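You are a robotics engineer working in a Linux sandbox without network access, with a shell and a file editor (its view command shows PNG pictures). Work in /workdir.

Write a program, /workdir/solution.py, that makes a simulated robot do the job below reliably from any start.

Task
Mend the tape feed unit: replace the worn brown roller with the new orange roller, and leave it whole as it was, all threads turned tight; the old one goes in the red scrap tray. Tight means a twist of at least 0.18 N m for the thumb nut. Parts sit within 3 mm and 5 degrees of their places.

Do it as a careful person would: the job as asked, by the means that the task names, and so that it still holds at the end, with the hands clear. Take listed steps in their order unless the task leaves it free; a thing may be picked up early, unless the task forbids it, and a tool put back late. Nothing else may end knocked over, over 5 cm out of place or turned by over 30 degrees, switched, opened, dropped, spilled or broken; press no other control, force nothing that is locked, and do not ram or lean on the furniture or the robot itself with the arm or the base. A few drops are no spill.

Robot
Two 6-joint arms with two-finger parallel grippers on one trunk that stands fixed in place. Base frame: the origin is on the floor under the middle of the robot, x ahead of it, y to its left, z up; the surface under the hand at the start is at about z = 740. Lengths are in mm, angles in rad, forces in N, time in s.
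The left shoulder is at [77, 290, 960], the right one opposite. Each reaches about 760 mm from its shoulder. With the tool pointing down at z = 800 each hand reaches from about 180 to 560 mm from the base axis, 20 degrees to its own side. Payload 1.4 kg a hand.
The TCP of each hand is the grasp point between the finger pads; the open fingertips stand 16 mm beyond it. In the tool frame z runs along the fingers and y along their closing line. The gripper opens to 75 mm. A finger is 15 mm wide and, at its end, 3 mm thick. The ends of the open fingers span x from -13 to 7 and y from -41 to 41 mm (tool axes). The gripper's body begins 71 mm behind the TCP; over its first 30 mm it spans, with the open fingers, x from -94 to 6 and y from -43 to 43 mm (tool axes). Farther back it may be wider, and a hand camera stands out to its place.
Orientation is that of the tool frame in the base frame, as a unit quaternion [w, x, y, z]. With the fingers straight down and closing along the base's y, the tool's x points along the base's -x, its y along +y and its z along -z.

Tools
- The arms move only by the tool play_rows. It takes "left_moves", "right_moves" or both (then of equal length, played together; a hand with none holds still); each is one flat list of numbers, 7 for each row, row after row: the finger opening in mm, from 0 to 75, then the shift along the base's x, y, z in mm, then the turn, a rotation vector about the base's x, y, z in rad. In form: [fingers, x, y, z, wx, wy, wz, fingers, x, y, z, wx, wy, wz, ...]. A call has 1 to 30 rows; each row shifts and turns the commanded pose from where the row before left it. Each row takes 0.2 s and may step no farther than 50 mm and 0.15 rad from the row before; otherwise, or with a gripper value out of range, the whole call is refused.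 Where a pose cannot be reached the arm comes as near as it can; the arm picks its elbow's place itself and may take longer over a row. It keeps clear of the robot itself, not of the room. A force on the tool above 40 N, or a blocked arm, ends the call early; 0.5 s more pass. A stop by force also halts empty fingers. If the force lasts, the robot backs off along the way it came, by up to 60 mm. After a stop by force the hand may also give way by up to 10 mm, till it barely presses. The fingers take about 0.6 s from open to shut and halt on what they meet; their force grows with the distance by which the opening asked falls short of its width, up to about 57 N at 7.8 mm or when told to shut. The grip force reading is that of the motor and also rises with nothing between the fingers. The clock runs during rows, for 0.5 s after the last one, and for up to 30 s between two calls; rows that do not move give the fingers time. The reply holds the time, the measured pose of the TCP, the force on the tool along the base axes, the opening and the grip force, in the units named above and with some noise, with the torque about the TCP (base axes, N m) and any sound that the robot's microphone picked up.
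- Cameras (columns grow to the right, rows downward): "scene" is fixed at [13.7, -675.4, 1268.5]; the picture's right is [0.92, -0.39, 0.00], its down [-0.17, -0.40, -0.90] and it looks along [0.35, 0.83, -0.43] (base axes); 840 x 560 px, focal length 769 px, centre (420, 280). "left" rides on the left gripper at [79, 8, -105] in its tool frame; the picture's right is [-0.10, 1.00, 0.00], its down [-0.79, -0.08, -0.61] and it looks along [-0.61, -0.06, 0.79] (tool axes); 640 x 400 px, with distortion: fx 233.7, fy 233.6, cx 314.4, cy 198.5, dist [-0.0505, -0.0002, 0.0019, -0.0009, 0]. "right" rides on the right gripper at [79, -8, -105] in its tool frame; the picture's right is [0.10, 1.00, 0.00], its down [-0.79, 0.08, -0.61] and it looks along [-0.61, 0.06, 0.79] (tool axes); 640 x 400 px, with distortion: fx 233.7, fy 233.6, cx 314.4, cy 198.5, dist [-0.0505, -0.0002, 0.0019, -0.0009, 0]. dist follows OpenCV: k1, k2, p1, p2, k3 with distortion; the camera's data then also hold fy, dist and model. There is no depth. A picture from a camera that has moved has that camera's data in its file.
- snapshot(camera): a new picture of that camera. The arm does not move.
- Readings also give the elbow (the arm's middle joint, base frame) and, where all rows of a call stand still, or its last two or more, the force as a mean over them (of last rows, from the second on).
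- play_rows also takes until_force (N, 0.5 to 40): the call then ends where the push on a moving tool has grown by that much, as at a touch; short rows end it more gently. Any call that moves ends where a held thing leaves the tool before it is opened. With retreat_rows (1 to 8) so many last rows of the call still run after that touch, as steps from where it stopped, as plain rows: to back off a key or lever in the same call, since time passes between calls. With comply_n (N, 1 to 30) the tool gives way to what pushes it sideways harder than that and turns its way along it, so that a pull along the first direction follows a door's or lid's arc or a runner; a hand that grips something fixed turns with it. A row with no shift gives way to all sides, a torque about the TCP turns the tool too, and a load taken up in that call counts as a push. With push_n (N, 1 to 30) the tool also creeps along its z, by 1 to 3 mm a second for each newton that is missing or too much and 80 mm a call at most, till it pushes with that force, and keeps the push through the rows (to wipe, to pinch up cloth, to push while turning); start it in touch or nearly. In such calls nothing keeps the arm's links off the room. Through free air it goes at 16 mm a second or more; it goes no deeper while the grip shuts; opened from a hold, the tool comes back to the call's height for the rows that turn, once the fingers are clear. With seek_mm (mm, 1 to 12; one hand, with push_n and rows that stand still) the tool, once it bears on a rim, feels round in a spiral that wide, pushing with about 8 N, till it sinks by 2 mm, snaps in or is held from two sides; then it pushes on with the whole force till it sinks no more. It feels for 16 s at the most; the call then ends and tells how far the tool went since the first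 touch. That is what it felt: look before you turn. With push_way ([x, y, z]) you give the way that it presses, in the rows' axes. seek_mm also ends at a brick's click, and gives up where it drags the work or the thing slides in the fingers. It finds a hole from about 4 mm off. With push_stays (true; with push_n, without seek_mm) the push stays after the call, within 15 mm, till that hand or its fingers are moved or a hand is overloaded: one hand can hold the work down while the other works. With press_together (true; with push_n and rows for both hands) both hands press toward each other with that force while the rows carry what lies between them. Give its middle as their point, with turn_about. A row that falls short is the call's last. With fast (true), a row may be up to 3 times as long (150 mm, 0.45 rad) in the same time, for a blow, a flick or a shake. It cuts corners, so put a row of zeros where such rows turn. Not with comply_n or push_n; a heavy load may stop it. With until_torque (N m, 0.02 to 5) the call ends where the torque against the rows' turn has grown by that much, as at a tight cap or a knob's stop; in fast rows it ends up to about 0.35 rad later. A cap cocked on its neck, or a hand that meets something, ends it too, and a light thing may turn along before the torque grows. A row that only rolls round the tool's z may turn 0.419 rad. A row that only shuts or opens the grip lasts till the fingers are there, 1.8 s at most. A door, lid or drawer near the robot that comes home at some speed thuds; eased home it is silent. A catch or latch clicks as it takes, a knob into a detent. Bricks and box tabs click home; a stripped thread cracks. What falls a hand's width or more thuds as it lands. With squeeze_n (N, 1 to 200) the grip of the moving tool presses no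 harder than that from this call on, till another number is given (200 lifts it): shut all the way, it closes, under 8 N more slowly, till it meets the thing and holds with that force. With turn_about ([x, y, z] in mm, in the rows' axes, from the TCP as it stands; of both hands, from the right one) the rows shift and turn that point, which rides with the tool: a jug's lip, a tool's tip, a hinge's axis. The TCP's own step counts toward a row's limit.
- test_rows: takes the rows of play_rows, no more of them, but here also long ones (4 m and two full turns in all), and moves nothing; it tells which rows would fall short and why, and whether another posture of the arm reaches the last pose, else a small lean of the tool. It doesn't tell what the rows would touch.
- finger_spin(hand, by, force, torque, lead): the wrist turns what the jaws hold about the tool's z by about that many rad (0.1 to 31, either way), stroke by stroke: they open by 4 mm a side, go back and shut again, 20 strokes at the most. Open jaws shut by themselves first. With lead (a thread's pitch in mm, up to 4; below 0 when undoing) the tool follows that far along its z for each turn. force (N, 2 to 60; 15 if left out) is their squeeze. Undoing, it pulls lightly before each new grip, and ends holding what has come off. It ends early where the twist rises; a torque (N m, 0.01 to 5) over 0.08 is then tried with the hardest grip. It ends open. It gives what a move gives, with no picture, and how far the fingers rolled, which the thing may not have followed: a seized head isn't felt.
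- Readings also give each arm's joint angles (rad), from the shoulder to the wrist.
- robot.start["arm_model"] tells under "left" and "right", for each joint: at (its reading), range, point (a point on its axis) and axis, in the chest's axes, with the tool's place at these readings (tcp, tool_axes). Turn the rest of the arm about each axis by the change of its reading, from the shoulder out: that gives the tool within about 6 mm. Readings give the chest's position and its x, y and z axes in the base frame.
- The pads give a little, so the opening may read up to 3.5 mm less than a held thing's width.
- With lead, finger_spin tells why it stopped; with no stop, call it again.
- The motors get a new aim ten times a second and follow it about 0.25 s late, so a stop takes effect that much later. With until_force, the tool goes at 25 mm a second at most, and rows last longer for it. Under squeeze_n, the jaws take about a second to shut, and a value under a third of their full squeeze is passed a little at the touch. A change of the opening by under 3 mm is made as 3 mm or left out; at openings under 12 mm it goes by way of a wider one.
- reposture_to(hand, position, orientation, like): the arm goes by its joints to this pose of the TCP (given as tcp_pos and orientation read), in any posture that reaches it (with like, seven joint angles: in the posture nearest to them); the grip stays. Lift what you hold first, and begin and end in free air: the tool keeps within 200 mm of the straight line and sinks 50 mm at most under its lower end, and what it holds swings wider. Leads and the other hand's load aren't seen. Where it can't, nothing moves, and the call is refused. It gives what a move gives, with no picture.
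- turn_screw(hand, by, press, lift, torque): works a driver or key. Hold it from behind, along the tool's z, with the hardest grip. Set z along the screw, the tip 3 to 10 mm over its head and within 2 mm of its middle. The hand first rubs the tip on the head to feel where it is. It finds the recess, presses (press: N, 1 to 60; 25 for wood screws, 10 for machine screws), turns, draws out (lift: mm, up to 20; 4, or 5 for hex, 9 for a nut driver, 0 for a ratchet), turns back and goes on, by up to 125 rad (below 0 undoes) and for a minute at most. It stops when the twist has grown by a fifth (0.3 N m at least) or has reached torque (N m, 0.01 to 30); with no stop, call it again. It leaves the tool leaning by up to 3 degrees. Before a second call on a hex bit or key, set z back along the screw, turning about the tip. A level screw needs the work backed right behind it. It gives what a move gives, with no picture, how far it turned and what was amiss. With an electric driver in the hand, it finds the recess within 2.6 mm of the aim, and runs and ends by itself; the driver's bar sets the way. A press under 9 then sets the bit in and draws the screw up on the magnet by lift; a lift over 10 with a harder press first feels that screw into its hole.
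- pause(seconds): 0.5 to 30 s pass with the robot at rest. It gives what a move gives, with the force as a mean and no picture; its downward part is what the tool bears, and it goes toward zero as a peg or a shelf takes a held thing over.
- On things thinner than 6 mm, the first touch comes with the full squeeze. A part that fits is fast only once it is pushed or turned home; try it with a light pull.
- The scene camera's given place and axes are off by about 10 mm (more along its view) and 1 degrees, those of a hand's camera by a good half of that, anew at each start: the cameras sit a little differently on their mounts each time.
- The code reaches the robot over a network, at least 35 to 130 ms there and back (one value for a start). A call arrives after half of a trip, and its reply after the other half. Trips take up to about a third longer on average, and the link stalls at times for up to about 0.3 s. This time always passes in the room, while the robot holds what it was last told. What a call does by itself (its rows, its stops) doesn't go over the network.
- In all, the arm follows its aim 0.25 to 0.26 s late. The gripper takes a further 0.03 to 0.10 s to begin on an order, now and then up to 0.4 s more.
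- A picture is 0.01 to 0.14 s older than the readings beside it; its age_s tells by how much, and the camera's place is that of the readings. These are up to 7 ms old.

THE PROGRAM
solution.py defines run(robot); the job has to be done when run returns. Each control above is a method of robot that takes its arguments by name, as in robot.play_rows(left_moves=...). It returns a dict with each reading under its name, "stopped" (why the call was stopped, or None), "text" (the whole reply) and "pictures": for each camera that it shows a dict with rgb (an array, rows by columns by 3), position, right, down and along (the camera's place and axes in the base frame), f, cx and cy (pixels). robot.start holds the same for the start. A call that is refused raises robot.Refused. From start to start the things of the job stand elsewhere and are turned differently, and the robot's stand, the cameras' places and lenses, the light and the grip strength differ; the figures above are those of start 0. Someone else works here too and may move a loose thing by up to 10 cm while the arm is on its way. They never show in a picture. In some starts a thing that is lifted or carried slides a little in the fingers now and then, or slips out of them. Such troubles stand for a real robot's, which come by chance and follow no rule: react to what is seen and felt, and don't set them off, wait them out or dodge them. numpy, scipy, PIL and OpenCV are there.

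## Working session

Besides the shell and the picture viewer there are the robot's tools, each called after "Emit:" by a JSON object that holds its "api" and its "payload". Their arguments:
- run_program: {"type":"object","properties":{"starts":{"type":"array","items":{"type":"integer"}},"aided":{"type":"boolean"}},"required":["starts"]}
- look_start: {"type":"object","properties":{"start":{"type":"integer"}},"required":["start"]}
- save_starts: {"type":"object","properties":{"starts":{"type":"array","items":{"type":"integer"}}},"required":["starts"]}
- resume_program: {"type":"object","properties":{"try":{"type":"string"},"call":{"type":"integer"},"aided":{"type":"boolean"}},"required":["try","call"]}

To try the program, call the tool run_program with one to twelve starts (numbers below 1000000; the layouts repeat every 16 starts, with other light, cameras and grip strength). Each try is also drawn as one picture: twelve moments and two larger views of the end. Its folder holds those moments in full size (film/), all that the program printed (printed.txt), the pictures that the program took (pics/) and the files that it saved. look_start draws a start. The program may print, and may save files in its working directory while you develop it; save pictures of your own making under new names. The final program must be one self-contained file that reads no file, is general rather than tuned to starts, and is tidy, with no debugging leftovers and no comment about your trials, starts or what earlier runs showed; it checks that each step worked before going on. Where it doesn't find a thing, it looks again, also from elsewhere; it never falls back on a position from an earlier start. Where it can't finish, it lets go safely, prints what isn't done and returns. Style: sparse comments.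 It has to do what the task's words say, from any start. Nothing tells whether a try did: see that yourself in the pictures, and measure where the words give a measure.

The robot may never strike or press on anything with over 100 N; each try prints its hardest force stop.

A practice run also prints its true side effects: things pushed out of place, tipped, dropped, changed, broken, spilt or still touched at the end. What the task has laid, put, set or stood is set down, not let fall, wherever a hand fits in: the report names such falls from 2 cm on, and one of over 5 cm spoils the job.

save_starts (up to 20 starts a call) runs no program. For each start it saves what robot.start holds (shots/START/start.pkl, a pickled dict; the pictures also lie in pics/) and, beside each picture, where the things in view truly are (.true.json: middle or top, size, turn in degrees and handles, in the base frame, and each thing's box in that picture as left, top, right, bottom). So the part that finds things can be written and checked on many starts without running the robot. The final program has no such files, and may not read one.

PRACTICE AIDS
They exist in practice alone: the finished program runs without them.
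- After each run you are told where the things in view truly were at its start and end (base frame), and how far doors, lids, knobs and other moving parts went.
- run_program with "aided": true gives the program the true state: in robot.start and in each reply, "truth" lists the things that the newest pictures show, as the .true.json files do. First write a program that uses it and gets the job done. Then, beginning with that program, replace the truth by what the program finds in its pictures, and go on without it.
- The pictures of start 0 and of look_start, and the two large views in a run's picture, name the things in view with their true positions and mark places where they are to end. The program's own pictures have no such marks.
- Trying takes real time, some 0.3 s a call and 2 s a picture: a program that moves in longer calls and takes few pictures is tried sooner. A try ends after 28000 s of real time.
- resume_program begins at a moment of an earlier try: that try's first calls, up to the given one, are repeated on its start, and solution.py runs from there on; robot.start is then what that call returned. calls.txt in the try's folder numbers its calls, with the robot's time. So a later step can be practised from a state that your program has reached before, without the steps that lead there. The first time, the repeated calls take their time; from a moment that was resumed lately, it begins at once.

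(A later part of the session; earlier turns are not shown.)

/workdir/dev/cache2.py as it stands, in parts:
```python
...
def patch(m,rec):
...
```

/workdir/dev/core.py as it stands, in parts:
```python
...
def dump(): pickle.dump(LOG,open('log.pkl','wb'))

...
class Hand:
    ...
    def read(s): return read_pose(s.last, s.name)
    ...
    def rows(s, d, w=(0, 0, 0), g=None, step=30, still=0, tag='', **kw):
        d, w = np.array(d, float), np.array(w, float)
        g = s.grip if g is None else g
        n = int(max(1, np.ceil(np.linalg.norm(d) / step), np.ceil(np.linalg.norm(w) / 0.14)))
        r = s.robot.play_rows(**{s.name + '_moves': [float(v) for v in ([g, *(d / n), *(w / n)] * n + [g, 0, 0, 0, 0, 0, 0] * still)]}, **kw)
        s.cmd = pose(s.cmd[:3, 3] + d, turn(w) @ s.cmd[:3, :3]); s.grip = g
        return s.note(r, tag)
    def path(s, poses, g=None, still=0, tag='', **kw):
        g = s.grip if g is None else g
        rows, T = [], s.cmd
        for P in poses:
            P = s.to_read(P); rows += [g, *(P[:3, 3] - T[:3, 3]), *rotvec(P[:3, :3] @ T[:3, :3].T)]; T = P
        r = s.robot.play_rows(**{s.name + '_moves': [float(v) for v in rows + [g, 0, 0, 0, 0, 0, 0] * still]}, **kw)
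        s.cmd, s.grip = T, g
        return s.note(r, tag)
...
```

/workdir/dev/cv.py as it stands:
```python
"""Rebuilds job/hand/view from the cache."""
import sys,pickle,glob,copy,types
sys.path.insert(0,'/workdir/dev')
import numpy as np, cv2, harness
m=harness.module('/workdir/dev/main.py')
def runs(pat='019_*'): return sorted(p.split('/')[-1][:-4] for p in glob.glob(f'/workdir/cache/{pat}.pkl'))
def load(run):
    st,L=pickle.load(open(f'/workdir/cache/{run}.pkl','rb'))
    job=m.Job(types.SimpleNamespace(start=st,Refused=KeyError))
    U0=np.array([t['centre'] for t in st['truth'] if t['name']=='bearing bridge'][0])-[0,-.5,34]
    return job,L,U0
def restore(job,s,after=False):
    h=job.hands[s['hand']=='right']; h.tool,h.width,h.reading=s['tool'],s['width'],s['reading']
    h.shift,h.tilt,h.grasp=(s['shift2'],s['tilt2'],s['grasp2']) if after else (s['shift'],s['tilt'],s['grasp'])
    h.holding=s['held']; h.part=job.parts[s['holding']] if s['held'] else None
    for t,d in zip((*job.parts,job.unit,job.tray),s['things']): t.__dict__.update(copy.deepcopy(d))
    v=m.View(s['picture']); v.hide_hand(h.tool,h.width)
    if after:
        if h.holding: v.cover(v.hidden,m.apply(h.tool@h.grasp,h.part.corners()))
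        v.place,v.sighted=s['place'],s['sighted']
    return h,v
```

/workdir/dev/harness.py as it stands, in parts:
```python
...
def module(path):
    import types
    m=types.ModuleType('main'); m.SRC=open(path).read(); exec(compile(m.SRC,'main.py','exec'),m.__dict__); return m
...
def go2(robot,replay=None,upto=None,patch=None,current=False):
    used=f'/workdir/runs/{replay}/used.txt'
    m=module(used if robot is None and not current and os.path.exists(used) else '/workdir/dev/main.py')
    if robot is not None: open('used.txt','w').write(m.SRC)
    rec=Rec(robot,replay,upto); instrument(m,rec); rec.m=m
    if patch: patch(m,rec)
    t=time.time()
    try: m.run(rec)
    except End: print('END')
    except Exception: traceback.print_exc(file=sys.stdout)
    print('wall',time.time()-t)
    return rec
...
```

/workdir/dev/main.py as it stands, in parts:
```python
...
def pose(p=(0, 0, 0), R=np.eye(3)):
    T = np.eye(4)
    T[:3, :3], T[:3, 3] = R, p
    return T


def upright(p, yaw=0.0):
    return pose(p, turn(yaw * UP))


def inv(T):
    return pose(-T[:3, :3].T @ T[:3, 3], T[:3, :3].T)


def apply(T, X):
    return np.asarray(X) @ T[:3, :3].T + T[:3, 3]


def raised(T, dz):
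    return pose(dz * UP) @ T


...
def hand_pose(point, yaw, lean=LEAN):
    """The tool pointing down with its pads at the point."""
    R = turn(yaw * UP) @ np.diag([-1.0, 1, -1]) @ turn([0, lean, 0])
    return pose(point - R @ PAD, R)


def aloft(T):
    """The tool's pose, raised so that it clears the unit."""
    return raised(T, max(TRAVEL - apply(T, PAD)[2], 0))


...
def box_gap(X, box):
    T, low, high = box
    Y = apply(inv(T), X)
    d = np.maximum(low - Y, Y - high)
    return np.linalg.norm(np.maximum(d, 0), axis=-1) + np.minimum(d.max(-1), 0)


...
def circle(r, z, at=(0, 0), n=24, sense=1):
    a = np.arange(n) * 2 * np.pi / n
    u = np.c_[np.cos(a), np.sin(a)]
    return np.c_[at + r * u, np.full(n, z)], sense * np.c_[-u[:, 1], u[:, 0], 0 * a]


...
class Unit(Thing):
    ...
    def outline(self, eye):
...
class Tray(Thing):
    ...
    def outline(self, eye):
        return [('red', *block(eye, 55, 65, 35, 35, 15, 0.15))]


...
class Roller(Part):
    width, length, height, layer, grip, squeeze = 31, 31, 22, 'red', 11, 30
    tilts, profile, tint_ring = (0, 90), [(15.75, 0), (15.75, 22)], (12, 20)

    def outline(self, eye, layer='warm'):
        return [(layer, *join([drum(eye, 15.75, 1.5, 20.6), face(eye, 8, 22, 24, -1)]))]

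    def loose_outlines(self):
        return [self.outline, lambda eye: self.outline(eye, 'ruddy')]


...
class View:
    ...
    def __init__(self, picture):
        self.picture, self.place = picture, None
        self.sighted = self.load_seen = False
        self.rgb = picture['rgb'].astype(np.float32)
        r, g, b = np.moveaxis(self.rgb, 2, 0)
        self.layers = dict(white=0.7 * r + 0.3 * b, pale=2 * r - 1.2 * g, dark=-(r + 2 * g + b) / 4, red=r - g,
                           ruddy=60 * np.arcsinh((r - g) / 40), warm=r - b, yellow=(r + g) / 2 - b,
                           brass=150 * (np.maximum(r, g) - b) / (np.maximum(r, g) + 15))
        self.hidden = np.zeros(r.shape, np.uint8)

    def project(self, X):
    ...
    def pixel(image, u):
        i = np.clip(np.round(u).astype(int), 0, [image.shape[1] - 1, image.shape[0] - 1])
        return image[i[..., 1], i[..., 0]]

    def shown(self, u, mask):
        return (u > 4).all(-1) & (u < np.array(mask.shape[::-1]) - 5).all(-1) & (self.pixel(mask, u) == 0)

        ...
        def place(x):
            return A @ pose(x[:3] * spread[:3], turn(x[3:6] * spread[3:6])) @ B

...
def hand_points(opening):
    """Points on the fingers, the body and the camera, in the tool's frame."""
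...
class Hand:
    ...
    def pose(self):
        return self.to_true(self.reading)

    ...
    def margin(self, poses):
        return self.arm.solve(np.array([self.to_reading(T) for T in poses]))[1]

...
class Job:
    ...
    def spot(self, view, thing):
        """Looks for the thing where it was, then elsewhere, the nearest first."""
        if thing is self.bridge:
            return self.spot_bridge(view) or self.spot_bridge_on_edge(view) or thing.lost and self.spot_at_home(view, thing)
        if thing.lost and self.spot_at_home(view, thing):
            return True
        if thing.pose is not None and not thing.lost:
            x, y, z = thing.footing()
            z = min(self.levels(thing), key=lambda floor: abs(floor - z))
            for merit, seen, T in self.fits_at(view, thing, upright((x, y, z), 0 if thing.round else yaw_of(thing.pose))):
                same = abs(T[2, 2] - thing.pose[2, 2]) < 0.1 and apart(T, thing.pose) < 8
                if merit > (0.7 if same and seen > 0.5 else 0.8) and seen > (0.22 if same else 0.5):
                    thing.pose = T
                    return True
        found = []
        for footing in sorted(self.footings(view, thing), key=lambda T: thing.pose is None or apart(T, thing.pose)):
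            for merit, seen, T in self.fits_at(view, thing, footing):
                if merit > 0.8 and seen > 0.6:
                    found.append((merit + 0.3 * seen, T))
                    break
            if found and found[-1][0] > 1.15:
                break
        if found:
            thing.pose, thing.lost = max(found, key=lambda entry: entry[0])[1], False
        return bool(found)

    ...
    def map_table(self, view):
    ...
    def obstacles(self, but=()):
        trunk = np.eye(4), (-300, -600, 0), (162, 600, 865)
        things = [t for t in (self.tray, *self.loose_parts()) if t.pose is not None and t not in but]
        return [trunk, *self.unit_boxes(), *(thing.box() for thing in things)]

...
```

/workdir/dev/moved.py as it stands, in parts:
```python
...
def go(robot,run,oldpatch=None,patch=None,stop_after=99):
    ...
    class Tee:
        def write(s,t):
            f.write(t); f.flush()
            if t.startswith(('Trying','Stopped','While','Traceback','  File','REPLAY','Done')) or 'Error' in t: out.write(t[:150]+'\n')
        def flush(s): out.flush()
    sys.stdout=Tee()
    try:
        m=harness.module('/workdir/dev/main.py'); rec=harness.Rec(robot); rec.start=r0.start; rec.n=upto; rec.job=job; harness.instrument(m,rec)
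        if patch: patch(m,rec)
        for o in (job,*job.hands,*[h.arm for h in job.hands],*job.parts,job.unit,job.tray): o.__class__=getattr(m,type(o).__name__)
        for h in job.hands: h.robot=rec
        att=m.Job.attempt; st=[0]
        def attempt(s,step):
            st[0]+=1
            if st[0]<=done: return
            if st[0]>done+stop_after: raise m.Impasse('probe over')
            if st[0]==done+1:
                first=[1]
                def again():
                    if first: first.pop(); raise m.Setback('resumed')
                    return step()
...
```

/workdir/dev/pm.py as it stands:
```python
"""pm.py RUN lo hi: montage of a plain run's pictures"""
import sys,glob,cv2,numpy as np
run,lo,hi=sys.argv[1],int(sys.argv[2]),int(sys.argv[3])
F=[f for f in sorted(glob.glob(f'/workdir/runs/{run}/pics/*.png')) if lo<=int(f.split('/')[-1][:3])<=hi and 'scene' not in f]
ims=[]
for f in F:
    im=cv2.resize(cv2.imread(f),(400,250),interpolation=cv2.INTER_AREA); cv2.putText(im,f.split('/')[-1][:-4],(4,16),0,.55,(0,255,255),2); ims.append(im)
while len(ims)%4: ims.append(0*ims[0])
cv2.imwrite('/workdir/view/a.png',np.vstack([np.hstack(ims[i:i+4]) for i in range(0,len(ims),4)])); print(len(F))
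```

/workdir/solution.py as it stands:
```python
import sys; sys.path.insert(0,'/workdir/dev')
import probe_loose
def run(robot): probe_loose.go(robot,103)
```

```bash
cd /workdir; cp dev/main.py solution.py; for s in 67 69 78 79 80 82; do echo "== $s"; grep -n -B1 -E "^(Trying|Stopped)" runs/025_start$s/details.txt | grep -v "^--" | sed -E 's/^[0-9]+[-:]//' | cut -c1-110 | awk '/^#/{c=$1;next} /^(Trying|Stopped)/{print c,$0}' | head -14; done; cat runs/025_start69/solution.py
```

```text
== 67
#41 Trying FORCED DROP of thumb nut at [ -59. -135.    3.] #41
#43 Trying again: the thumb nut slipped out of the fingers.
#100 Trying FORCED DROP of bridge at [-59. 195.  44.] #100
#102 Trying again: the bridge slipped out of the fingers.
#117 Trying FORCED DROP of worn roller at [ 32. 203.  72.] #117
#119 Trying again: the worn roller slipped out of the fingers.
#154 Trying again: the right hand fell short.
#238 Trying FORCED DROP of bridge at [-72. 127.  79.] #238
#240 Trying again: the bridge slipped out of the fingers.
#240 Trying again: the bridge does not show from close by.
#260 Trying FORCED DROP of bridge at [-94.  55.  78.] #260
#262 Trying again: the bridge slipped out of the fingers.
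#334 Trying again: the thumb nut found no footing.
#347 Trying again: the thumb nut found no footing.
== 69
#109 Trying again: the bridge slipped out of the fingers.
#109 Stopped, because the bridge is nowhere to be seen. Not done: take the bridge off; tell which roller is the wor
== 78
#109 Trying FORCED DROP of bridge at [-45. 181.  76.] #109
#111 Trying again: the bridge slipped out of the fingers.
#145 Trying FORCED DROP of orange roller at [ 3. 17. 73.] #145
#147 Trying again: the orange roller slipped out of the fingers.
#147 Stopped, because the orange roller is nowhere to be seen. Not done: put the orange roller on; put the bridge b
== 79
#87 Trying FORCED DROP of thumb nut at [-55.  54.  72.] #87
#89 Trying again: the thumb nut slipped out of the fingers.
#111 Trying FORCED DROP of bridge at [-105.  135.   79.] #111
#113 Trying again: the bridge slipped out of the fingers.
#143 Trying again: the left hand fell short.
#171 Trying FORCED DROP of orange roller at [-0. 17. 14.] #171
#338 Trying again: the left hand fell short.
#338 Trying again: the thumb nut does not show from close by.
#338 Trying again: the thumb nut does not show from close by.
#338 Trying again: the thumb nut does not show from close by.
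#338 Trying again: the thumb nut does not show from close by.
#338 Trying again: the thumb nut does not show from close by.
#374 Trying again: the fingers missed the thumb nut.
#384 Trying again: the fingers missed the thumb nut.
== 80
#106 Trying FORCED DROP of bridge at [-52. 120.  78.] #106
#108 Trying again: the bridge slipped out of the fingers.
#122 Trying FORCED DROP of worn roller at [11. 82. 73.] #122
#124 Trying again: the worn roller slipped out of the fingers.
#162 Trying FORCED DROP of worn roller at [ 49. 308.  74.] #162
#164 Trying again: the worn roller slipped out of the fingers.
#178 Trying FORCED DROP of orange roller at [-0. 16. 57.] #178
#180 Trying again: the orange roller slipped out of the fingers.
#235 Trying again: the bridge slipped out of the fingers.
#253 Trying FORCED DROP of bridge at [-76. 254. -37.] #253
#255 Trying again: the bridge slipped out of the fingers.
#255 Trying again: the bridge cannot be picked.
#255 Trying again: the bridge cannot be picked.
#255 Trying again: the bridge cannot be picked.
== 82
#103 Trying FORCED DROP of bridge at [-6. 66. 78.] #103
#105 Trying again: the bridge slipped out of the fingers.
#119 Trying again: the bridge slipped out of the fingers.
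#119 Trying again: the orange roller does not show from close by.
#158 Trying FORCED DROP of orange roller at [-138.  -52.   72.] #158
#160 Trying again: the orange roller slipped out of the fingers.
#166 Trying again: the right hand fell short.
#181 Trying FORCED DROP of orange roller at [-106.  -44.  -39.] #181
#197 Trying FORCED DROP of orange roller at [-102.  -48.   53.] #197
#199 Trying again: the orange roller slipped out of the fingers.
#210 Trying FORCED DROP of orange roller at [-107.  -44.   35.] #210
#212 Trying again: the orange roller slipped out of the fingers.
#258 Stopped, because there is no room to put the bridge down. Not done: put the bridge back; screw the first thumb
import sys; sys.path.insert(0,'/workdir/dev')
import harness, drops
def run(robot): harness.go(robot,patch=drops.make({'thumb nut':.3,'bridge':.7,'worn roller':.3,'orange roller':.5}))
```

```bash
cd /workdir; python - <<'EOF'
import re
s=open('dev/moved.py').read()
s=s.replace("        for h in job.hands: h.robot=rec\n","        for h in job.hands: h.robot=rec\n        for t in job.parts: t.__dict__.setdefault('missed',False)\n")
s=s.replace("        if patch: patch(m,rec)\n","        open('used.txt','w').write(m.SRC)\n        if patch: patch(m,rec)\n")
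s+='''
def pick(robot,cases,**k):
    """cases: (run, call); takes the one whose time fits"""
    import re,drops
    def t(run,call):
        for l in open(f'/workdir/runs/{run}/calls.txt'):
            w=l.split()
            if w[0]==str(call): return float(w[1])
    run,call=min(cases,key=lambda c:abs(t(*c)-robot.start['time']))
    src=open(f"/workdir/runs/{run}/solution.py").read(); g=re.search(r"patch=(drops.*)\\)\\s*$",src)
    print('case',run,call)
    go(robot,run,eval(g.group(1)) if g else None,**k)
'''
open('dev/moved.py','w').write(s)
EOF
cat > solution.py <<'EOF'
import sys; sys.path.insert(0,'/workdir/dev')
import moved
def run(robot): moved.pick(robot,[('025_start69',112),('025_start78',147),('025_start67',119),('025_start80',255),('025_start79',331)],stop_after=1)
EOF
grep -n -E "^#(10[5-9]|11[0-4]) " runs/025_start69/details.txt | cut -c1-170; grep -n -E "^#(32[6-9]|33[0-5]) " runs/025_start79/details.txt | cut -c1-150
```

```text
114:#105 186.2 r move<reach_in pad [367.2 -89.8 817.7] yaw 90 F [-0.3  0.5  1.9] tq -0.03 g 39.6  
115:#106 187.7 r shut<pick pad [368.3 -89.3 816.7] yaw 90 F [-2.8 -1.3 -0.3] tq 0.0 g 25.6  
116:#107 189.5 r pull<pick pad [367.8 -88.7 841.1] yaw 90 F [ 5.7  2.8 -0.7] tq 0.0 g 25.6  
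117:#108 190.4 r move<pick pad [367.6 -88.1 863.7] yaw 90 F [-0.3  1.1 -3.4] tq 0.02 g 25.6  
118:#109 192.7 r move<travel pad [328.4  72.7 866.9] yaw 91 F [-1.5 -0.6  0.3] tq 0.0 g 0.0 stopped in row 6 (right hand): the held thing left the tool; the commanded pos
120:#110 193.7 r release<recover pad [328.6  72.5 866.9] yaw 90 F [0.9 0.6 1.4] tq -0.03 g 40.9  
121:#111 194.4 r move<recover pad [329.1  72.2 866.5] yaw 90 F [-1.4 -0.6  0.5] tq 0.0 g 40.9  
122:#112 look find<recover unit 0.00(0.00)/0.00 unit 0.00(0.00)/0.00 sighted False shift [ 5.4 -0.4 -1.4] [-3.3  0.5  1.1]
124:#113 197.7 r move<travel pad [329.5  74.2 920.8] yaw 0 F [-0.7 -2.  -1.5] tq 0.03 g 40.9  
125:#114 look find<recover unit 0.96(0.94)/1.00 sighted True shift [ 7.8 -0.2 -3.6] [-4.   0.2  0.7]
369:#326 471.7 r tighten<screw_on pad [379.1   1.3 829.6] yaw 58 F [-4.4 -5.1  0.1] tq 0.45 g 24.8  
370:#327 473.1 r release<tighten pad [379.2   1.5 829.4] yaw 58 F [-1.1 -1.1 -1. ] tq -0.01 g 39.8  row 1 (row 1: the arm can't take that pose from th
371:#328 474.0 r move<screw_on pad [376.2  -1.6 865.4] yaw 59 F [-0.2 -0.3 -2.2] tq 0.01 g 39.8  
373:#329 477.4 r move<travel pad [ 296.8 -379.4  968.8] yaw -0 F [-0.8  0.5 -2.6] tq 0.03 g 39.8  
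374:#330 480.8 l move<travel pad [205.   89.8 864.9] yaw 60 F [ 0.8 -0.2  0.1] tq -0.04 g 40.6  
375:#331 look find<close_in<pick unit 0.96(0.89)/0.58 sighted True shift [20.9 11.5 -0.3] [-0.4  7.1  4.2]
377:#332 482.3 l move<travel pad [204.7  89.1 866.5] yaw 60 F [ 0.7 -1.4  0.7] tq 0.04 g 40.6  
378:#333 look find<close_in<pick unit 0.94(0.89)/0.56 sighted True shift [22.2 13.4 -2.7] [-1.3  7.5  3.7]
380:#334 487.3 l move<travel pad [240.   89.9 918.5] yaw -0 F [ 0.8 -2.6  0.4] tq 0.01 g 40.6  
381:#335 look find<close_in<pick unit 0.90(0.77)/0.95 sighted True shift [23.6 14.9 -4.4] [0.3 6.3 3.5]
```

```bash
cd /workdir; sed -i "s/('025_start69',112)/('025_start69',109)/; s/('025_start79',331)/('025_start79',329)/" solution.py; cat solution.py
```

```text
import sys; sys.path.insert(0,'/workdir/dev')
import moved
def run(robot): moved.pick(robot,[('025_start69',109),('025_start78',147),('025_start67',119),('025_start80',255),('025_start79',329)],stop_after=1)
```

Emit:
{"api": "resume_program", "payload": {"try": "025_start69", "call": 109, "aided": true}}

```text
start 69: the program ran to its end; ended at 219 s after 12 calls; force stops 3, the hardest at 42 N; side effects: none; picture: runs/030_start69/film.png
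truly, at the start (base frame, mm): blue pinch roller middle [367.0, -103.0, 794.0], turned -90.0 degrees; orange roller middle [273.0, -149.0, 751.0], turned 33.0 degrees; bearing bridge middle [367.0, -87.0, 814.0], turned -90.0 degrees; thumb nut middle [367.0, -25.0, 826.0], turned -90.0 degrees; thumb nut middle [367.0, -149.0, 826.0], turned -90.0 degrees; worn brown roller middle [367.0, -70.0, 791.0], turned -90.0 degrees; red scrap tray inside top [417.0, 213.0, 744.0], turned -87.0 degrees; red scrap tray middle [417.0, 213.0, 757.0], turned -87.0 degrees; leaflet middle [684.0, -154.0, 873.0], turned -78.0 degrees
truly, at the end (base frame, mm): blue pinch roller middle [367.0, -103.0, 794.0], turned -90.0 degrees; orange roller middle [273.0, -149.0, 751.0], turned 33.0 degrees; bearing bridge middle [291.0, 35.0, 753.0], turned -131.0 degrees; thumb nut middle [261.0, -41.0, 748.0], turned 52.0 degrees; thumb nut middle [337.0, -237.0, 748.0], turned 169.0 degrees; worn brown roller middle [367.0, -70.0, 791.0], turned -90.0 degrees; red scrap tray inside top [417.0, 213.0, 744.0], turned -87.0 degrees; red scrap tray middle [417.0, 213.0, 757.0], turned -87.0 degrees
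case 025_start69 109
Done: find the unit, the new roller and the tray.
Done: take the first thumb nut off.
Done: take the second thumb nut off.
Trying again: resumed.
Done: take the bridge off.
Stopped, because probe over. Not done: tell which roller is the worn one; put the worn roller in the scrap tray; put the orange roller on; put the bri
```

Emit:
{"api": "resume_program", "payload": {"try": "025_start78", "call": 147, "aided": true}}

```text
start 78: the program ran to its end; ended at 307 s after 30 calls; force stops 0; side effects: none; picture: runs/031_start78/film.png
truly, at the start (base frame, mm): blue pinch roller middle [467.0, -3.0, 794.0], turned -90.0 degrees; orange roller middle [331.0, -33.0, 751.0], turned 159.0 degrees; bearing bridge middle [467.0, 13.0, 814.0], turned -90.0 degrees; thumb nut middle [467.0, 75.0, 826.0], turned -90.0 degrees; thumb nut middle [467.0, -49.0, 826.0], turned -90.0 degrees; worn brown roller middle [467.0, 30.0, 791.0], turned -90.0 degrees; red scrap tray inside top [517.0, 313.0, 744.0], turned -87.0 degrees; red scrap tray middle [517.0, 313.0, 757.0], turned -87.0 degrees; leaflet middle [680.0, -123.0, 873.0], turned -79.0 degrees
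truly, at the end (base frame, mm): blue pinch roller middle [467.0, -3.0, 794.0], turned -90.0 degrees; orange roller middle [527.0, 22.0, 751.0], turned 122.0 degrees; bearing bridge middle [421.0, 194.0, 744.0], turned -90.0 degrees; thumb nut middle [361.0, 57.0, 748.0], turned -132.0 degrees; thumb nut middle [436.0, -139.0, 748.0], turned 164.0 degrees; worn brown roller middle [520.0, 315.0, 755.0], turned -75.0 degrees; red scrap tray inside top [517.0, 313.0, 744.0], turned -87.0 degrees; red scrap tray middle [517.0, 313.0, 757.0], turned -87.0 degrees
case 025_start78 147
Done: find the unit, the new roller and the tray.
Done: take the first thumb nut off.
Done: take the second thumb nut off.
Done: take the bridge off.
Done: tell which roller is the worn one.
Done: put the worn roller in the scrap tray.
Trying again: resumed.
Trying again: no hand gets at the orange roller.
Trying again: no hand gets at the orange roller.
Trying again: no hand gets at the orange roller.
Trying again: no hand gets at the orange roller.
Trying again: no hand gets at the orange roller.
Trying again: no hand gets at the orange roller.
Trying again: no hand gets at the orange roller.
Stopped, because too many setbacks. Not done: put the orange roller on; put the bridge back; screw the first thumb nut tight; screw the second thumb n
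```

Emit:
{"api": "resume_program", "payload": {"try": "025_start80", "call": 255, "aided": true}}

```text
start 80: the program ran to its end; ended at 433 s after 33 calls; force stops 0; side effects: feed worn was dropped, not set down; picture: runs/032_start80/film.png
truly, at the start (base frame, mm): blue pinch roller middle [367.0, -53.0, 794.0], turned -90.0 degrees; orange roller middle [273.0, 4.0, 751.0], turned 21.0 degrees; bearing bridge middle [367.0, -37.0, 814.0], turned -90.0 degrees; thumb nut middle [367.0, 25.0, 826.0], turned -90.0 degrees; thumb nut middle [367.0, -99.0, 826.0], turned -90.0 degrees; worn brown roller middle [367.0, -20.0, 791.0], turned -90.0 degrees; red scrap tray inside top [417.0, 263.0, 744.0], turned -87.0 degrees; leaflet middle [566.0, -109.0, 873.0], turned -94.0 degrees; red scrap tray middle [417.0, 263.0, 757.0], turned -87.0 degrees
truly, at the end (base frame, mm): blue pinch roller middle [367.0, -53.0, 794.0], turned -90.0 degrees; orange roller middle [367.0, -20.0, 791.0], turned -11.0 degrees; bearing bridge middle [367.0, -37.0, 814.0], turned -90.0 degrees; thumb nut middle [303.0, 97.0, 750.0], turned -77.0 degrees; thumb nut middle [264.0, -86.0, 748.0], turned 61.0 degrees; worn brown roller middle [415.0, 266.0, 755.0], turned -74.0 degrees; red scrap tray inside top [417.0, 263.0, 744.0], turned -87.0 degrees; red scrap tray middle [417.0, 263.0, 757.0], turned -87.0 degrees; leaflet middle [572.0, -111.0, 873.0], turned -96.0 degrees
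case 025_start80 255
Done: find the unit, the new roller and the tray.
Done: take the first thumb nut off.
Done: take the second thumb nut off.
Done: take the bridge off.
Done: tell which roller is the worn one.
Done: put the worn roller in the scrap tray.
Done: put the orange roller on.
Trying again: resumed.
Done: put the bridge back.
Stopped, because probe over. Not done: screw the first thumb nut tight; screw the second thumb nut tight.
```

Emit:
{"api": "resume_program", "payload": {"try": "025_start79", "call": 329, "aided": true}}

```text
start 79: the program ran to its end; ended at 716 s after 125 calls; force stops 0; side effects: none; picture: runs/033_start79/film.png
truly, at the start (base frame, mm): blue pinch roller middle [367.0, 47.0, 794.0], turned -90.0 degrees; orange roller middle [215.0, 18.0, 751.0], turned -36.0 degrees; bearing bridge middle [367.0, 63.0, 814.0], turned -90.0 degrees; thumb nut middle [367.0, 125.0, 826.0], turned -90.0 degrees; thumb nut middle [367.0, 1.0, 826.0], turned -90.0 degrees; worn brown roller middle [367.0, 80.0, 791.0], turned -90.0 degrees; red scrap tray inside top [417.0, 363.0, 744.0], turned -87.0 degrees; red scrap tray middle [417.0, 363.0, 757.0], turned -87.0 degrees; leaflet middle [656.0, 37.0, 873.0], turned -79.0 degrees
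truly, at the end (base frame, mm): blue pinch roller middle [367.0, 47.0, 794.0], turned -90.0 degrees; orange roller middle [367.0, 80.0, 791.0], turned -36.0 degrees; bearing bridge middle [367.0, 63.0, 814.0], turned -90.0 degrees; thumb nut middle [367.0, 125.0, 826.0], turned 65.0 degrees; thumb nut middle [367.0, 1.0, 826.0], turned 173.0 degrees; worn brown roller middle [411.0, 373.0, 755.0], turned -76.0 degrees; red scrap tray inside top [417.0, 363.0, 744.0], turned -87.0 degrees; red scrap tray middle [417.0, 363.0, 757.0], turned -87.0 degrees
case 025_start79 329
Done: find the unit, the new roller and the tray.
Done: take the first thumb nut off.
Done: take the second thumb nut off.
Done: take the bridge off.
Done: tell which roller is the worn one.
Done: put the worn roller in the scrap tray.
Done: put the orange roller on.
Done: put the bridge back.
Done: screw the first thumb nut tight.
Trying again: resumed.
Trying again: the left hand fell short.
Done: screw the second thumb nut tight.
```

```bash
cd /workdir/dev; grep -E "spot|look" ../runs/031_start78/details.txt | cut -c1-190 | head -20; cat > t46.py <<'EOF'
import sys; sys.path.insert(0,'/workdir/dev')
from cv import *
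np.set_printoptions(precision=2,suppress=True,linewidth=200)
job,L,U0=load('025_start78')
for s in L:
    h,v=restore(job,s,True)
    if s['n']<14: job.map_table(v)
for p in job.parts: p.missed=False
part=job.new; part.lost=False; part.pose=m.upright(job.unit.pose[:3,3]+[60,9,-40])
print(job.unit.pose[:3,3])
X,boxes=m.apply(part.pose,part.hull),job.obstacles([part])
ways=m.circle(1,0)[0]
way=max(ways,key=lambda d:min(m.box_gap(X+25*d+9*m.UP,b).min() for b in boxes)); print(way)
middle=m.apply(part.pose,part.middle)
top=middle+(((X-middle)@way).max()/2-3)*way+(X[:,2].max()-middle[2]+6)*m.UP; print(top)
for lean in(0,-.26,.26):
  poses=[m.hand_pose(top,yaw,lean) for yaw in np.arange(24)*np.pi/12]
  for hand in job.hands:
    print(lean,hand.name,'margin',np.minimum(hand.margin(poses),hand.margin([m.aloft(P) for P in poses])))
  pts=m.hand_points(0); XX=np.array([m.apply(m.raised(P,3),pts) for P in poses])
  print('gap',np.min([m.box_gap(XX,b).min(1) for b in boxes],0).round())
EOF
python t46.py
```

```text
#150 look find<recover unit 0.98(0.90)/0.72 sighted True shift [-4.7 -3.4 -0.8] [ 2.1 -1.1 -1.9]
     spot orange roller False [84] roll 1.00(0.98)/0.56 fing 1.00(0.98)/0.54 roll 0.66(0.65)/1.00  
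#152 look find<recover unit 0.98(0.97)/1.00 sighted True shift [-4.4 -1.8 -1. ] [ 1.7 -0.4 -1.9]
     spot orange roller False [6] roll 0.00(0.00)/0.00 roll 0.00(0.00)/0.00 roll 0.00(0.00)/0.00  
#154 look find<recover unit 0.97(0.94)/1.00 sighted True shift [-1.6  0.4 -0.1] [ 1.4  0.4 -1.8]
     spot orange roller False [6] roll 0.00(0.00)/0.00 roll 0.00(0.00)/0.00 roll 0.00(0.00)/0.00  
#156 look find<recover  sighted False shift [-1.6  0.4 -0.1] [ 1.4  0.4 -1.8]
     spot orange roller False [6] roll 0.00(0.00)/0.00 roll 0.00(0.00)/0.00 roll 0.00(0.00)/0.00  
#158 look find<recover  sighted False shift [-1.6  0.4 -0.1] [ 1.4  0.4 -1.8]
     spot orange roller False [5] roll 0.00(0.00)/0.00 roll 0.00(0.00)/0.00 roll 0.00(0.00)/0.00  
#160 look find<recover  sighted False shift [-1.6  0.4 -0.1] [ 1.4  0.4 -1.8]
     spot orange roller False [6] roll 0.00(0.00)/0.00 roll 0.00(0.00)/0.00 roll 0.00(0.00)/0.00  
#162 look find<recover unit 0.91(0.86)/0.98 sighted True shift [-5.1 -3.7  3.2] [ 2.  -0.6 -1.6]
     spot orange roller False [44] roll 1.00(0.98)/0.31 roll 0.50(0.49)/1.00 roll 0.47(0.47)/0.41  
#164 look find<recover  sighted False shift [-5.1 -3.7  3.2] [ 2.  -0.6 -1.6]
     spot orange roller False [6] roll 0.00(0.00)/0.00 roll 0.00(0.00)/0.00 roll 0.00(0.00)/0.00  
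#166 look find<recover unit 0.98(0.93)/1.00 sighted True shift [-3.4 -0.8 -1.6] [ 1.6 -0.7 -1.9]
     spot orange roller False [19] roll 0.37(0.35)/0.51 roll 0.36(0.34)/0.52 roll 0.40(0.33)/0.48  
#168 look find<recover  sighted False shift [-3.4 -0.8 -1.6] [ 1.6 -0.7 -1.9]
     spot orange roller True [15] roll 1.00(0.97)/0.55 roll 0.99(0.97)/1.00 fing 1.00(0.95)/0.56 [ 51.7  19.  -33.1] err [ 2.2  7.5 -4.1] tilt 90/180Traceback (most recent call last):
  File "/workdir/dev/t46.py", line 7, in <module>
    if s['n']<14: job.map_table(v)
                  ~~~~~~~~~~~~~^^^
  File "main.py", line 1046, in map_table
    known = self.table | (box_gap(points, self.unit_boxes()[0]) < 25)
                                          ~~~~~~~~~~~~~~~^^
  File "main.py", line 887, in unit_boxes
    y = -(inv(self.unit.pose) @ self.worn.seat)[1, 3]
          ~~~^^^^^^^^^^^^^^^^
  File "main.py", line 59, in inv
    return pose(-T[:3, :3].T @ T[:3, 3], T[:3, :3].T)
                 ~^^^^^^^^
TypeError: 'NoneType' object is not subscriptable
```

```bash
cd /workdir/dev; ls ../runs/031_start78/pics | grep png | tr '\n' ' '; python pm.py 031_start78 0 400; grep -E "spot|look|Try" ../runs/031_start78/details.txt | cut -c1-190 | sed -n 20,30p
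```

```text
181_left.png 183_left.png 185_left.png 187_left.png 189_left.png 192_left.png 194_left.png 196_left.png 198_left.png 200_left.png 203_left.png 11
#168 look find<recover  sighted False shift [-3.4 -0.8 -1.6] [ 1.6 -0.7 -1.9]
     spot orange roller True [15] roll 1.00(0.97)/0.55 roll 0.99(0.97)/1.00 fing 1.00(0.95)/0.56 [ 51.7  19.  -33.1] err [ 2.2  7.5 -4.1] tilt 90/180
#170 look look_closer<recover unit 1.00(0.99)/0.88 sighted True shift [-4.5 -1.4 -1.3] [ 1.7 -0.2 -1.8]
     spot orange roller False [7] roll 1.00(0.99)/0.29 roll 0.00(0.00)/0.00 roll 0.00(0.00)/0.00  
Trying again: no hand gets at the orange roller.
Trying again: no hand gets at the orange roller.
Trying again: no hand gets at the orange roller.
Trying again: no hand gets at the orange roller.
Trying again: no hand gets at the orange roller.
Trying again: no hand gets at the orange roller.
Trying again: no hand gets at the orange roller.
```

View /workdir/view/a.png

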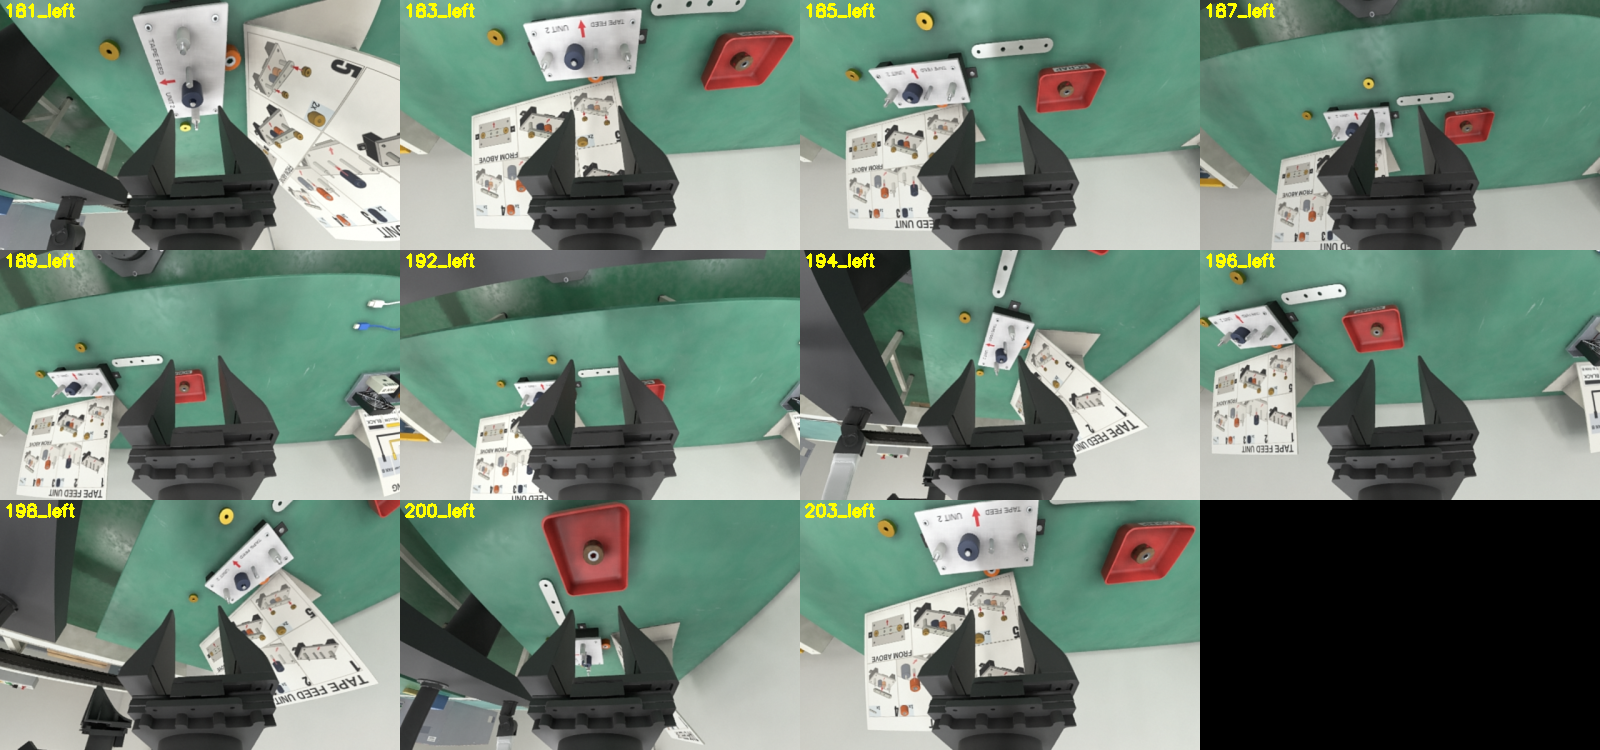

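```bash
cd /workdir/dev; python pm.py 025_start67 120 160; cat t41.py
```

```text
10
import sys,time; sys.path.insert(0,'/workdir/dev')
from cv import *
from vis1 import save
np.set_printoptions(precision=2,suppress=True,linewidth=200)
run,n,k=sys.argv[1],int(sys.argv[2]),int(sys.argv[3])
job,L,U0=load(run)
s=[s for s in L if s['n']==n][0]; h,v=restore(job,s,True); part=job.parts[k]
F=[]; fit=m.View.fit
def f2(s,o,*a,**kw): f=fit(s,o,*a,**kw); F.append((o,f)); return f
m.View.fit=f2
print('pose',(m.inv(job.unit.pose)@part.pose)[:3,3],'cam in part',(m.inv(part.pose)@v.place)[:3,3],'lean',np.degrees(np.arccos(-h.pose()[2,2])))
P=part.pose
print(job.spot(v,part))
ims=[]
for o,T,t in [(part.loose_outlines()[0],m.inv(v.place)@P,'prior')]+[(o,f.pose,f'{f.match:.2f} {f.merit:.2f} {f.seen:.2f}') for o,f in [F[0]]+sorted(F,key=lambda e:-e[1].merit)[:4]]:
    c=v.project(m.apply(T,part.middle)).round().astype(int); r=50
    x0,y0=max(c[0]-r,0),max(c[1]-r,0)
    p=cv2.resize(s['picture']['rgb'][y0:y0+2*r,x0:x0+2*r],None,fx=4,fy=4,interpolation=cv2.INTER_CUBIC)
    for l,X,D in o(m.inv(T)[:3,3]):
        for u in v.project(m.apply(T,X)): cv2.circle(p,tuple(np.round((u-[x0,y0]+.5)*4-.5).astype(int)),1,(0,0,255),-1)
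    cv2.putText(p,t,(4,16),0,.5,(255,255,0)); ims.append(p); print(t,(m.inv(job.unit.pose)@v.place@T)[:3,3],np.degrees(np.arccos((v.place@T)[2,2])).round())
save(ims,3)
```

View /workdir/view/a.png

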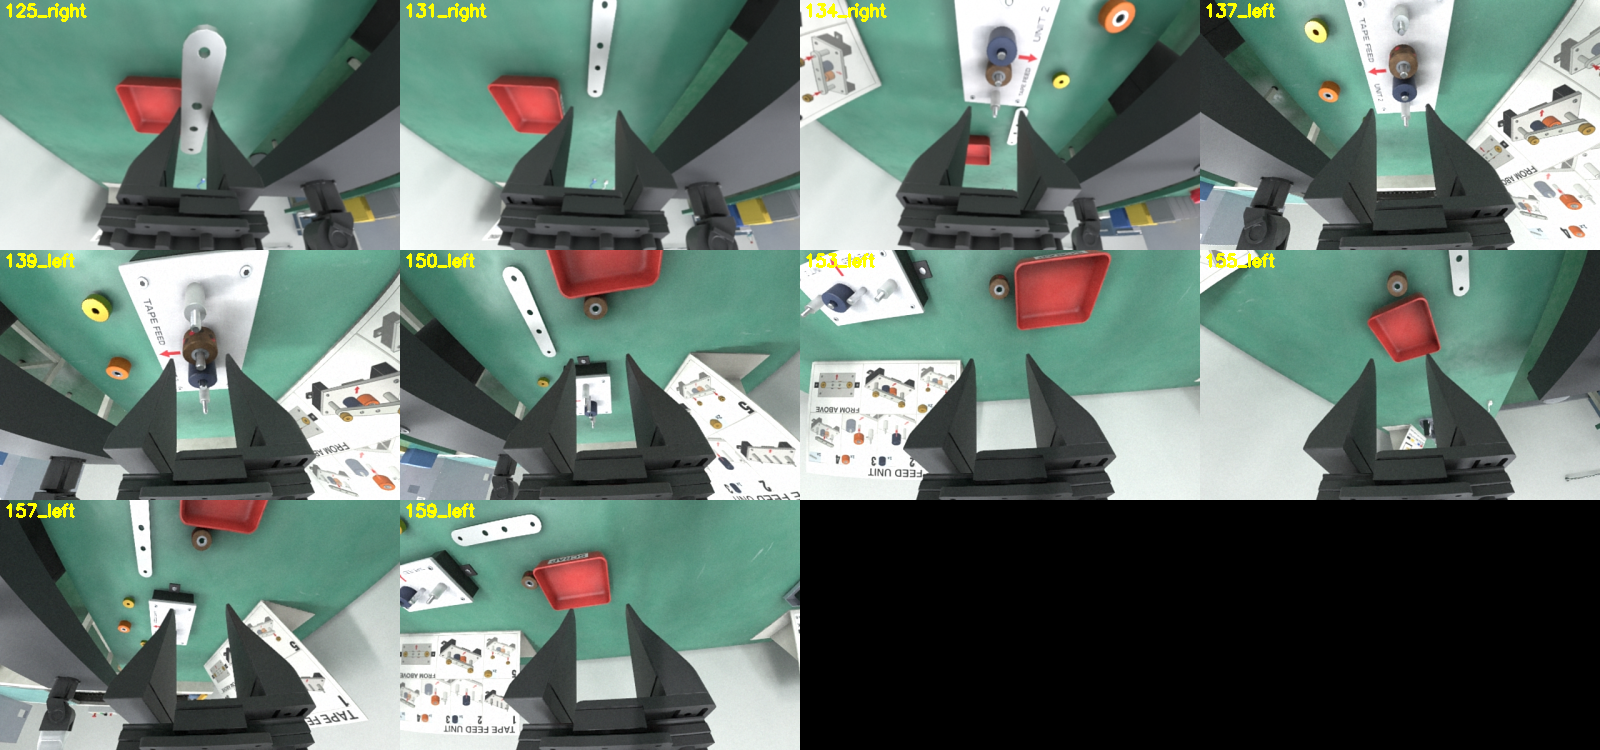

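```bash
cd /workdir/dev; cat t42.py | head -40; cat > t47.py <<'EOF'
import sys; sys.path.insert(0,'/workdir/dev')
from cv import *
np.set_printoptions(precision=2,suppress=True,linewidth=200)
D={}
for run in runs('0[12][9235]_*'):
    job,L,U0=load(run); acc={}
    for s in L:
        if not s['sighted'] and not s['by'].startswith(('scrap','find<scrap')): continue
        h,v=restore(job,s,True)
        for t in s['truth'] or []:
            ring={'red scrap tray':(42,-12),'worn brown roller':(12,9),'orange roller':(12,9)}.get(t['name'])
            if not ring or (t['name']!='red scrap tray' and t['centre'][2]>760) or t.get('tilt',0)%180>5: continue
            if t['name']=='red scrap tray' and not s['by'].startswith(('scrap','find<scrap')): continue
            X=m.circle(*ring)[0]+np.array(t['centre'])-U0+job.unit.pose[:3,3]
            u=v.project(m.apply(m.inv(v.place),X)); u=u[v.shown(u,v.hidden)]
            if len(u)<20 or np.linalg.norm(X.mean(0)-v.place[:3,3])>300: continue
            acc.setdefault((t['name'],h.name),[]).append(np.median(v.pixel(v.rgb,u),0))
    for k,a in acc.items(): D.setdefault(k[0],[]).append(np.median(a,0))
for k,a in D.items():
    a=np.array(a); r,g,b=a.T; print(k,len(a)); q=[0,5,25,50,75,95,100]
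    for n,x in(('r',r),('r-g',r-g),('g-b',g-b),('(g-b)/(r-g)',(g-b)/np.maximum(r-g,1))): print('   ',n,np.percentile(x,q))
EOF
timeout 560 python t47.py
```

```text
import sys,time; sys.path.insert(0,'/workdir/dev')
from cv import *
np.set_printoptions(precision=2,suppress=True,linewidth=200)
N={0:'orange roller',1:'worn brown roller'}; rows=[]
LAY={'warm':lambda r,g,b:r-b,'as40':lambda r,g,b:60*np.arcsinh((r-b)/40),'as80':lambda r,g,b:90*np.arcsinh((r-b)/80),'rg40':lambda r,g,b:60*np.arcsinh((r-g)/40),'mx40':lambda r,g,b:60*np.arcsinh((r-g/2-b/2)/40),'mx':lambda r,g,b:r-g/2-b/2}
for run in runs('02[235]*'):
    job,L,U0=load(run)
    for s in L:
        if not any(k in s['by'] for k in('close_in','recover','closer','park')): continue
        h,v=restore(job,s,True)
        if job.unit.pose is None or not s['truth']: continue
        for k in (0,1):
            part=job.parts[k]; t=[t for t in s['truth'] if t['name']==N[k]]
            if not t or part.mounted or h.holding and h.part is part: continue
            t=t[0]; c=np.array(t['centre'])-U0
            if c[2]>-20 or abs(c[1]-300)<60 and abs(c[0]-50)<50: continue
            W=m.apply(job.unit.pose,c)
            if m.apart(h.pose(),m.pose(W))>60: continue
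            r,g,b=np.moveaxis(v.rgb,2,0); res=[]
            for name,f in LAY.items():
                v.layers['warm']=f(r,g,b); part.lost=False
                merit,seen,T=job.fit_at(v,part,m.upright((W[0],W[1],740)))
                res.append((merit,seen,*(m.apply(T,part.middle)-W),abs(T[2,2])>.5))
            rows.append((run,s['n'],k,v.sighted,t['tilt'],np.linalg.norm(v.place[:3,3]-W),res))
pickle.dump(rows,open('/workdir/cache/t42.out','wb'))
for k in (0,1):
    R=[r for r in rows if r[2]==k]; print(k,len(R))
    for i,name in enumerate(LAY):
        a=np.array([r[6][i] for r in R]); up=np.array([abs(r[4]-90)>45 for r in R]); si=np.array([r[3] for r in R]); ok=a[:,0]>.7
        print(name.ljust(5),'>.7',ok.mean().round(3),'>.8',(a[:,0]>.8).mean().round(3),'mean',a[:,0].mean().round(3),'tilt wrong',(ok&(a[:,5]!=up)).sum(),'sighted err mean',a[ok&si,2:5].mean(0),'sd',a[ok&si,2:5].std(0))

for r in rows:
    if min(x[0] for x in r[6])<.8: print(r[:5],round(r[5]),np.array([x[0] for x in r[6]]),round(r[6][0][1],2))
orange roller 63
    r [139.75 160.72 210.5  231.5  244.62 254.68 255.  ]
    r-g [ 57.    67.62  90.25 100.   107.   122.57 137.75]
    g-b [32.   41.23 57.   65.   68.88 77.27 92.75]
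    (g-b)/(r-g) [0.25 0.54 0.59 0.64 0.68 0.82 1.27]
red scrap tray 37
    r [118.25 123.1  147.   156.75 180.   207.75 233.75]
    r-g [ 60.75  65.15  78.5   86.25  97.5  121.7  151.75]
    g-b [-0.75 -0.5   2.    3.75  5.   13.3  15.75]
    (g-b)/(r-g) [-0.01 -0.01  0.03  0.05  0.05  0.1   0.13]
worn brown roller 35
    r [ 69.   87.4 106.5 130.  156.5 199.8 245. ]
    r-g [ 17.    17.85  26.5   46.5   61.75  93.75 119.  ]
    g-b [-2.    0.05  5.25 13.5  17.62 28.25 38.  ]
    (g-b)/(r-g) [-0.04  0.    0.07  0.3   0.71  1.    1.17]
```

```bash
cd /workdir/dev; cat > t48.py <<'EOF'
"""t48.py FILE OUT PAT: search for rollers (as if lost) in cached views; also views that hold none on the table"""
import sys,time; sys.path.insert(0,'/workdir/dev')
import cv,harness,pickle,numpy as np
cv.m=m=harness.module(sys.argv[1])
N=['orange roller','worn brown roller']; rows=[]
for run in cv.runs(sys.argv[3]):
    job,L,U0=cv.load(run); rng=np.random.default_rng(1)
    for s in L:
        if s['n']<14 or not s['truth']: continue
        for k in (0,1):
            t=[t for t in s['truth'] if t['name']==N[k]]; c=np.array(t[0]['centre'])-U0 if t else None
            on_table=c is not None and c[2]<-20 and not (abs(c[1]-300)<60 and abs(c[0]-50)<50)
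            if s['holding']==k and s['held']: continue
            if rng.random()>(1 if on_table and k==1 else .2 if on_table else .03): continue
            h,v=cv.restore(job,s,True); part=job.parts[k]
            for p in job.parts: p.missed=False
            if on_table and (np.linalg.norm(m.apply(job.unit.pose,c)-v.place[:3,3])>380): continue
            part.lost,part.mounted=True,False; job.spot_at_home=lambda *a:False
            t0=time.time(); ok=job.spot(v,part); e=m.apply(m.inv(job.unit.pose)@part.pose,part.middle)
            rows.append((run,s['n'],k,on_table,bool(ok),v.sighted,None if c is None else np.linalg.norm(e-c),t and ok and (abs(part.pose[2,2])>.5)!=(abs(t[0]['tilt']-90)>45),time.time()-t0,e))
pickle.dump(rows,open(sys.argv[2],'wb'))
EOF
cat > t49.py <<'EOF'
import sys,pickle,numpy as np
for f in sys.argv[1:]:
    R=pickle.load(open(f,'rb')); print(f)
    for k in (0,1):
        A=[r for r in R if r[2]==k and r[3]]; B=[r for r in R if r[2]==k and not r[3]]
        good=[r for r in A if r[4] and r[6]<(12 if r[5] else 45)]
        print(' ',k,'on table',len(A),'found',len(good),'wrong tilt',sum(bool(r[7]) for r in good),'false',[(r[0],r[1],round(r[6])) for r in A if r[4] and r not in good],'| elsewhere',len(B),'false',[(r[0],r[1],r[9].round()) for r in B if r[4] and (r[6] is None or r[6]>25)],'t',round(np.mean([r[8] for r in A+B]),2))
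EOF
python - <<'EOF'
s=open('main.py').read()
s=s.replace("""        self.layers = dict(white=0.7 * r + 0.3 * b, pale=2 * r - 1.2 * g, dark=-(r + 2 * g + b) / 4, red=r - g,
                           ruddy=60 * np.arcsinh((r - g) / 40), warm=r - b, yellow=(r + g) / 2 - b,
""","""        tawny = np.minimum(r - g, 2.5 * (g - b) - 0.6 * (r - g))
        self.layers = dict(white=0.7 * r + 0.3 * b, pale=2 * r - 1.2 * g, dark=-(r + 2 * g + b) / 4, red=r - g,
                           tawny=60 * np.arcsinh(tawny / 40), warm=r - b, yellow=(r + g) / 2 - b,
""")
s=s.replace("31, 31, 22, 'red', 11, 30","31, 31, 22, 'tawny', 11, 30").replace("self.outline(eye, 'ruddy')","self.outline(eye, 'tawny')")
s=s.replace("if merit > 0.8 and seen > 0.6:","if merit > 0.8 and seen > 0.6 or merit > 0.93 and seen > 0.5:")
open('new.py','w').write(s)
EOF
(timeout 575 python t48.py main.py /tmp/o1.pkl '02[35]*' & timeout 575 python t48.py new.py /tmp/o2.pkl '02[35]*'; wait); python t49.py /tmp/o1.pkl /tmp/o2.pkl
```

```text
/tmp/o1.pkl
  0 on table 83 found 52 wrong tilt 0 false [('025_start66', 130, 433)] | elsewhere 27 false [] t 0.41
  1 on table 76 found 19 wrong tilt 0 false [] | elsewhere 40 false [] t 0.71
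/tmp/o2.pkl
  0 on table 83 found 52 wrong tilt 0 false [('025_start66', 130, 432)] | elsewhere 27 false [] t 0.59
  1 on table 76 found 57 wrong tilt 0 false [] | elsewhere 40 false [] t 0.89
```

```bash
cd /workdir/dev; cat > t50.py <<'EOF'
import sys,pickle; sys.path.insert(0,'/workdir/dev')
from cv import *
R=pickle.load(open(sys.argv[1],'rb')); k=int(sys.argv[2]); N=['orange roller','worn brown roller']
bad=[r for r in R if r[2]==k and r[3] and not(r[4] and r[6]<45)]; ims=[]; last=None
for r in bad[:40]:
    if r[0]!=last: job,L,U0=load(r[0]); last=r[0]
    s=[s for s in L if s['n']==r[1]][0]; h,v=restore(job,s,True)
    c=r[9] if r[4] else np.array([t['centre'] for t in s['truth'] if t['name']==N[k]][0])-U0
    u=v.project(m.apply(m.inv(v.place)@job.unit.pose,c)).round().astype(int)
    im=cv2.copyMakeBorder(s['picture']['rgb'],60,60,60,60,cv2.BORDER_CONSTANT); u=np.clip(u,0,[639,399])
    p=cv2.resize(im[u[1]:u[1]+120,u[0]:u[0]+120],(180,180))[...,::-1].copy(); cv2.putText(p,f'{r[0][1:3]}_{r[0][9:]}:{r[1]}'+' FALSE'*r[4],(2,12),0,.45,(0,255,255)); ims.append(p)
while len(ims)%8: ims.append(0*ims[0])
cv2.imwrite('/workdir/view/a.png',np.vstack([np.hstack(ims[i:i+8]) for i in range(0,len(ims),8)]))
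EOF
python t50.py /tmp/o2.pkl 0; cp ../view/a.png ../view/b.png; python t50.py /tmp/o2.pkl 1
```

```text
(no output)
```

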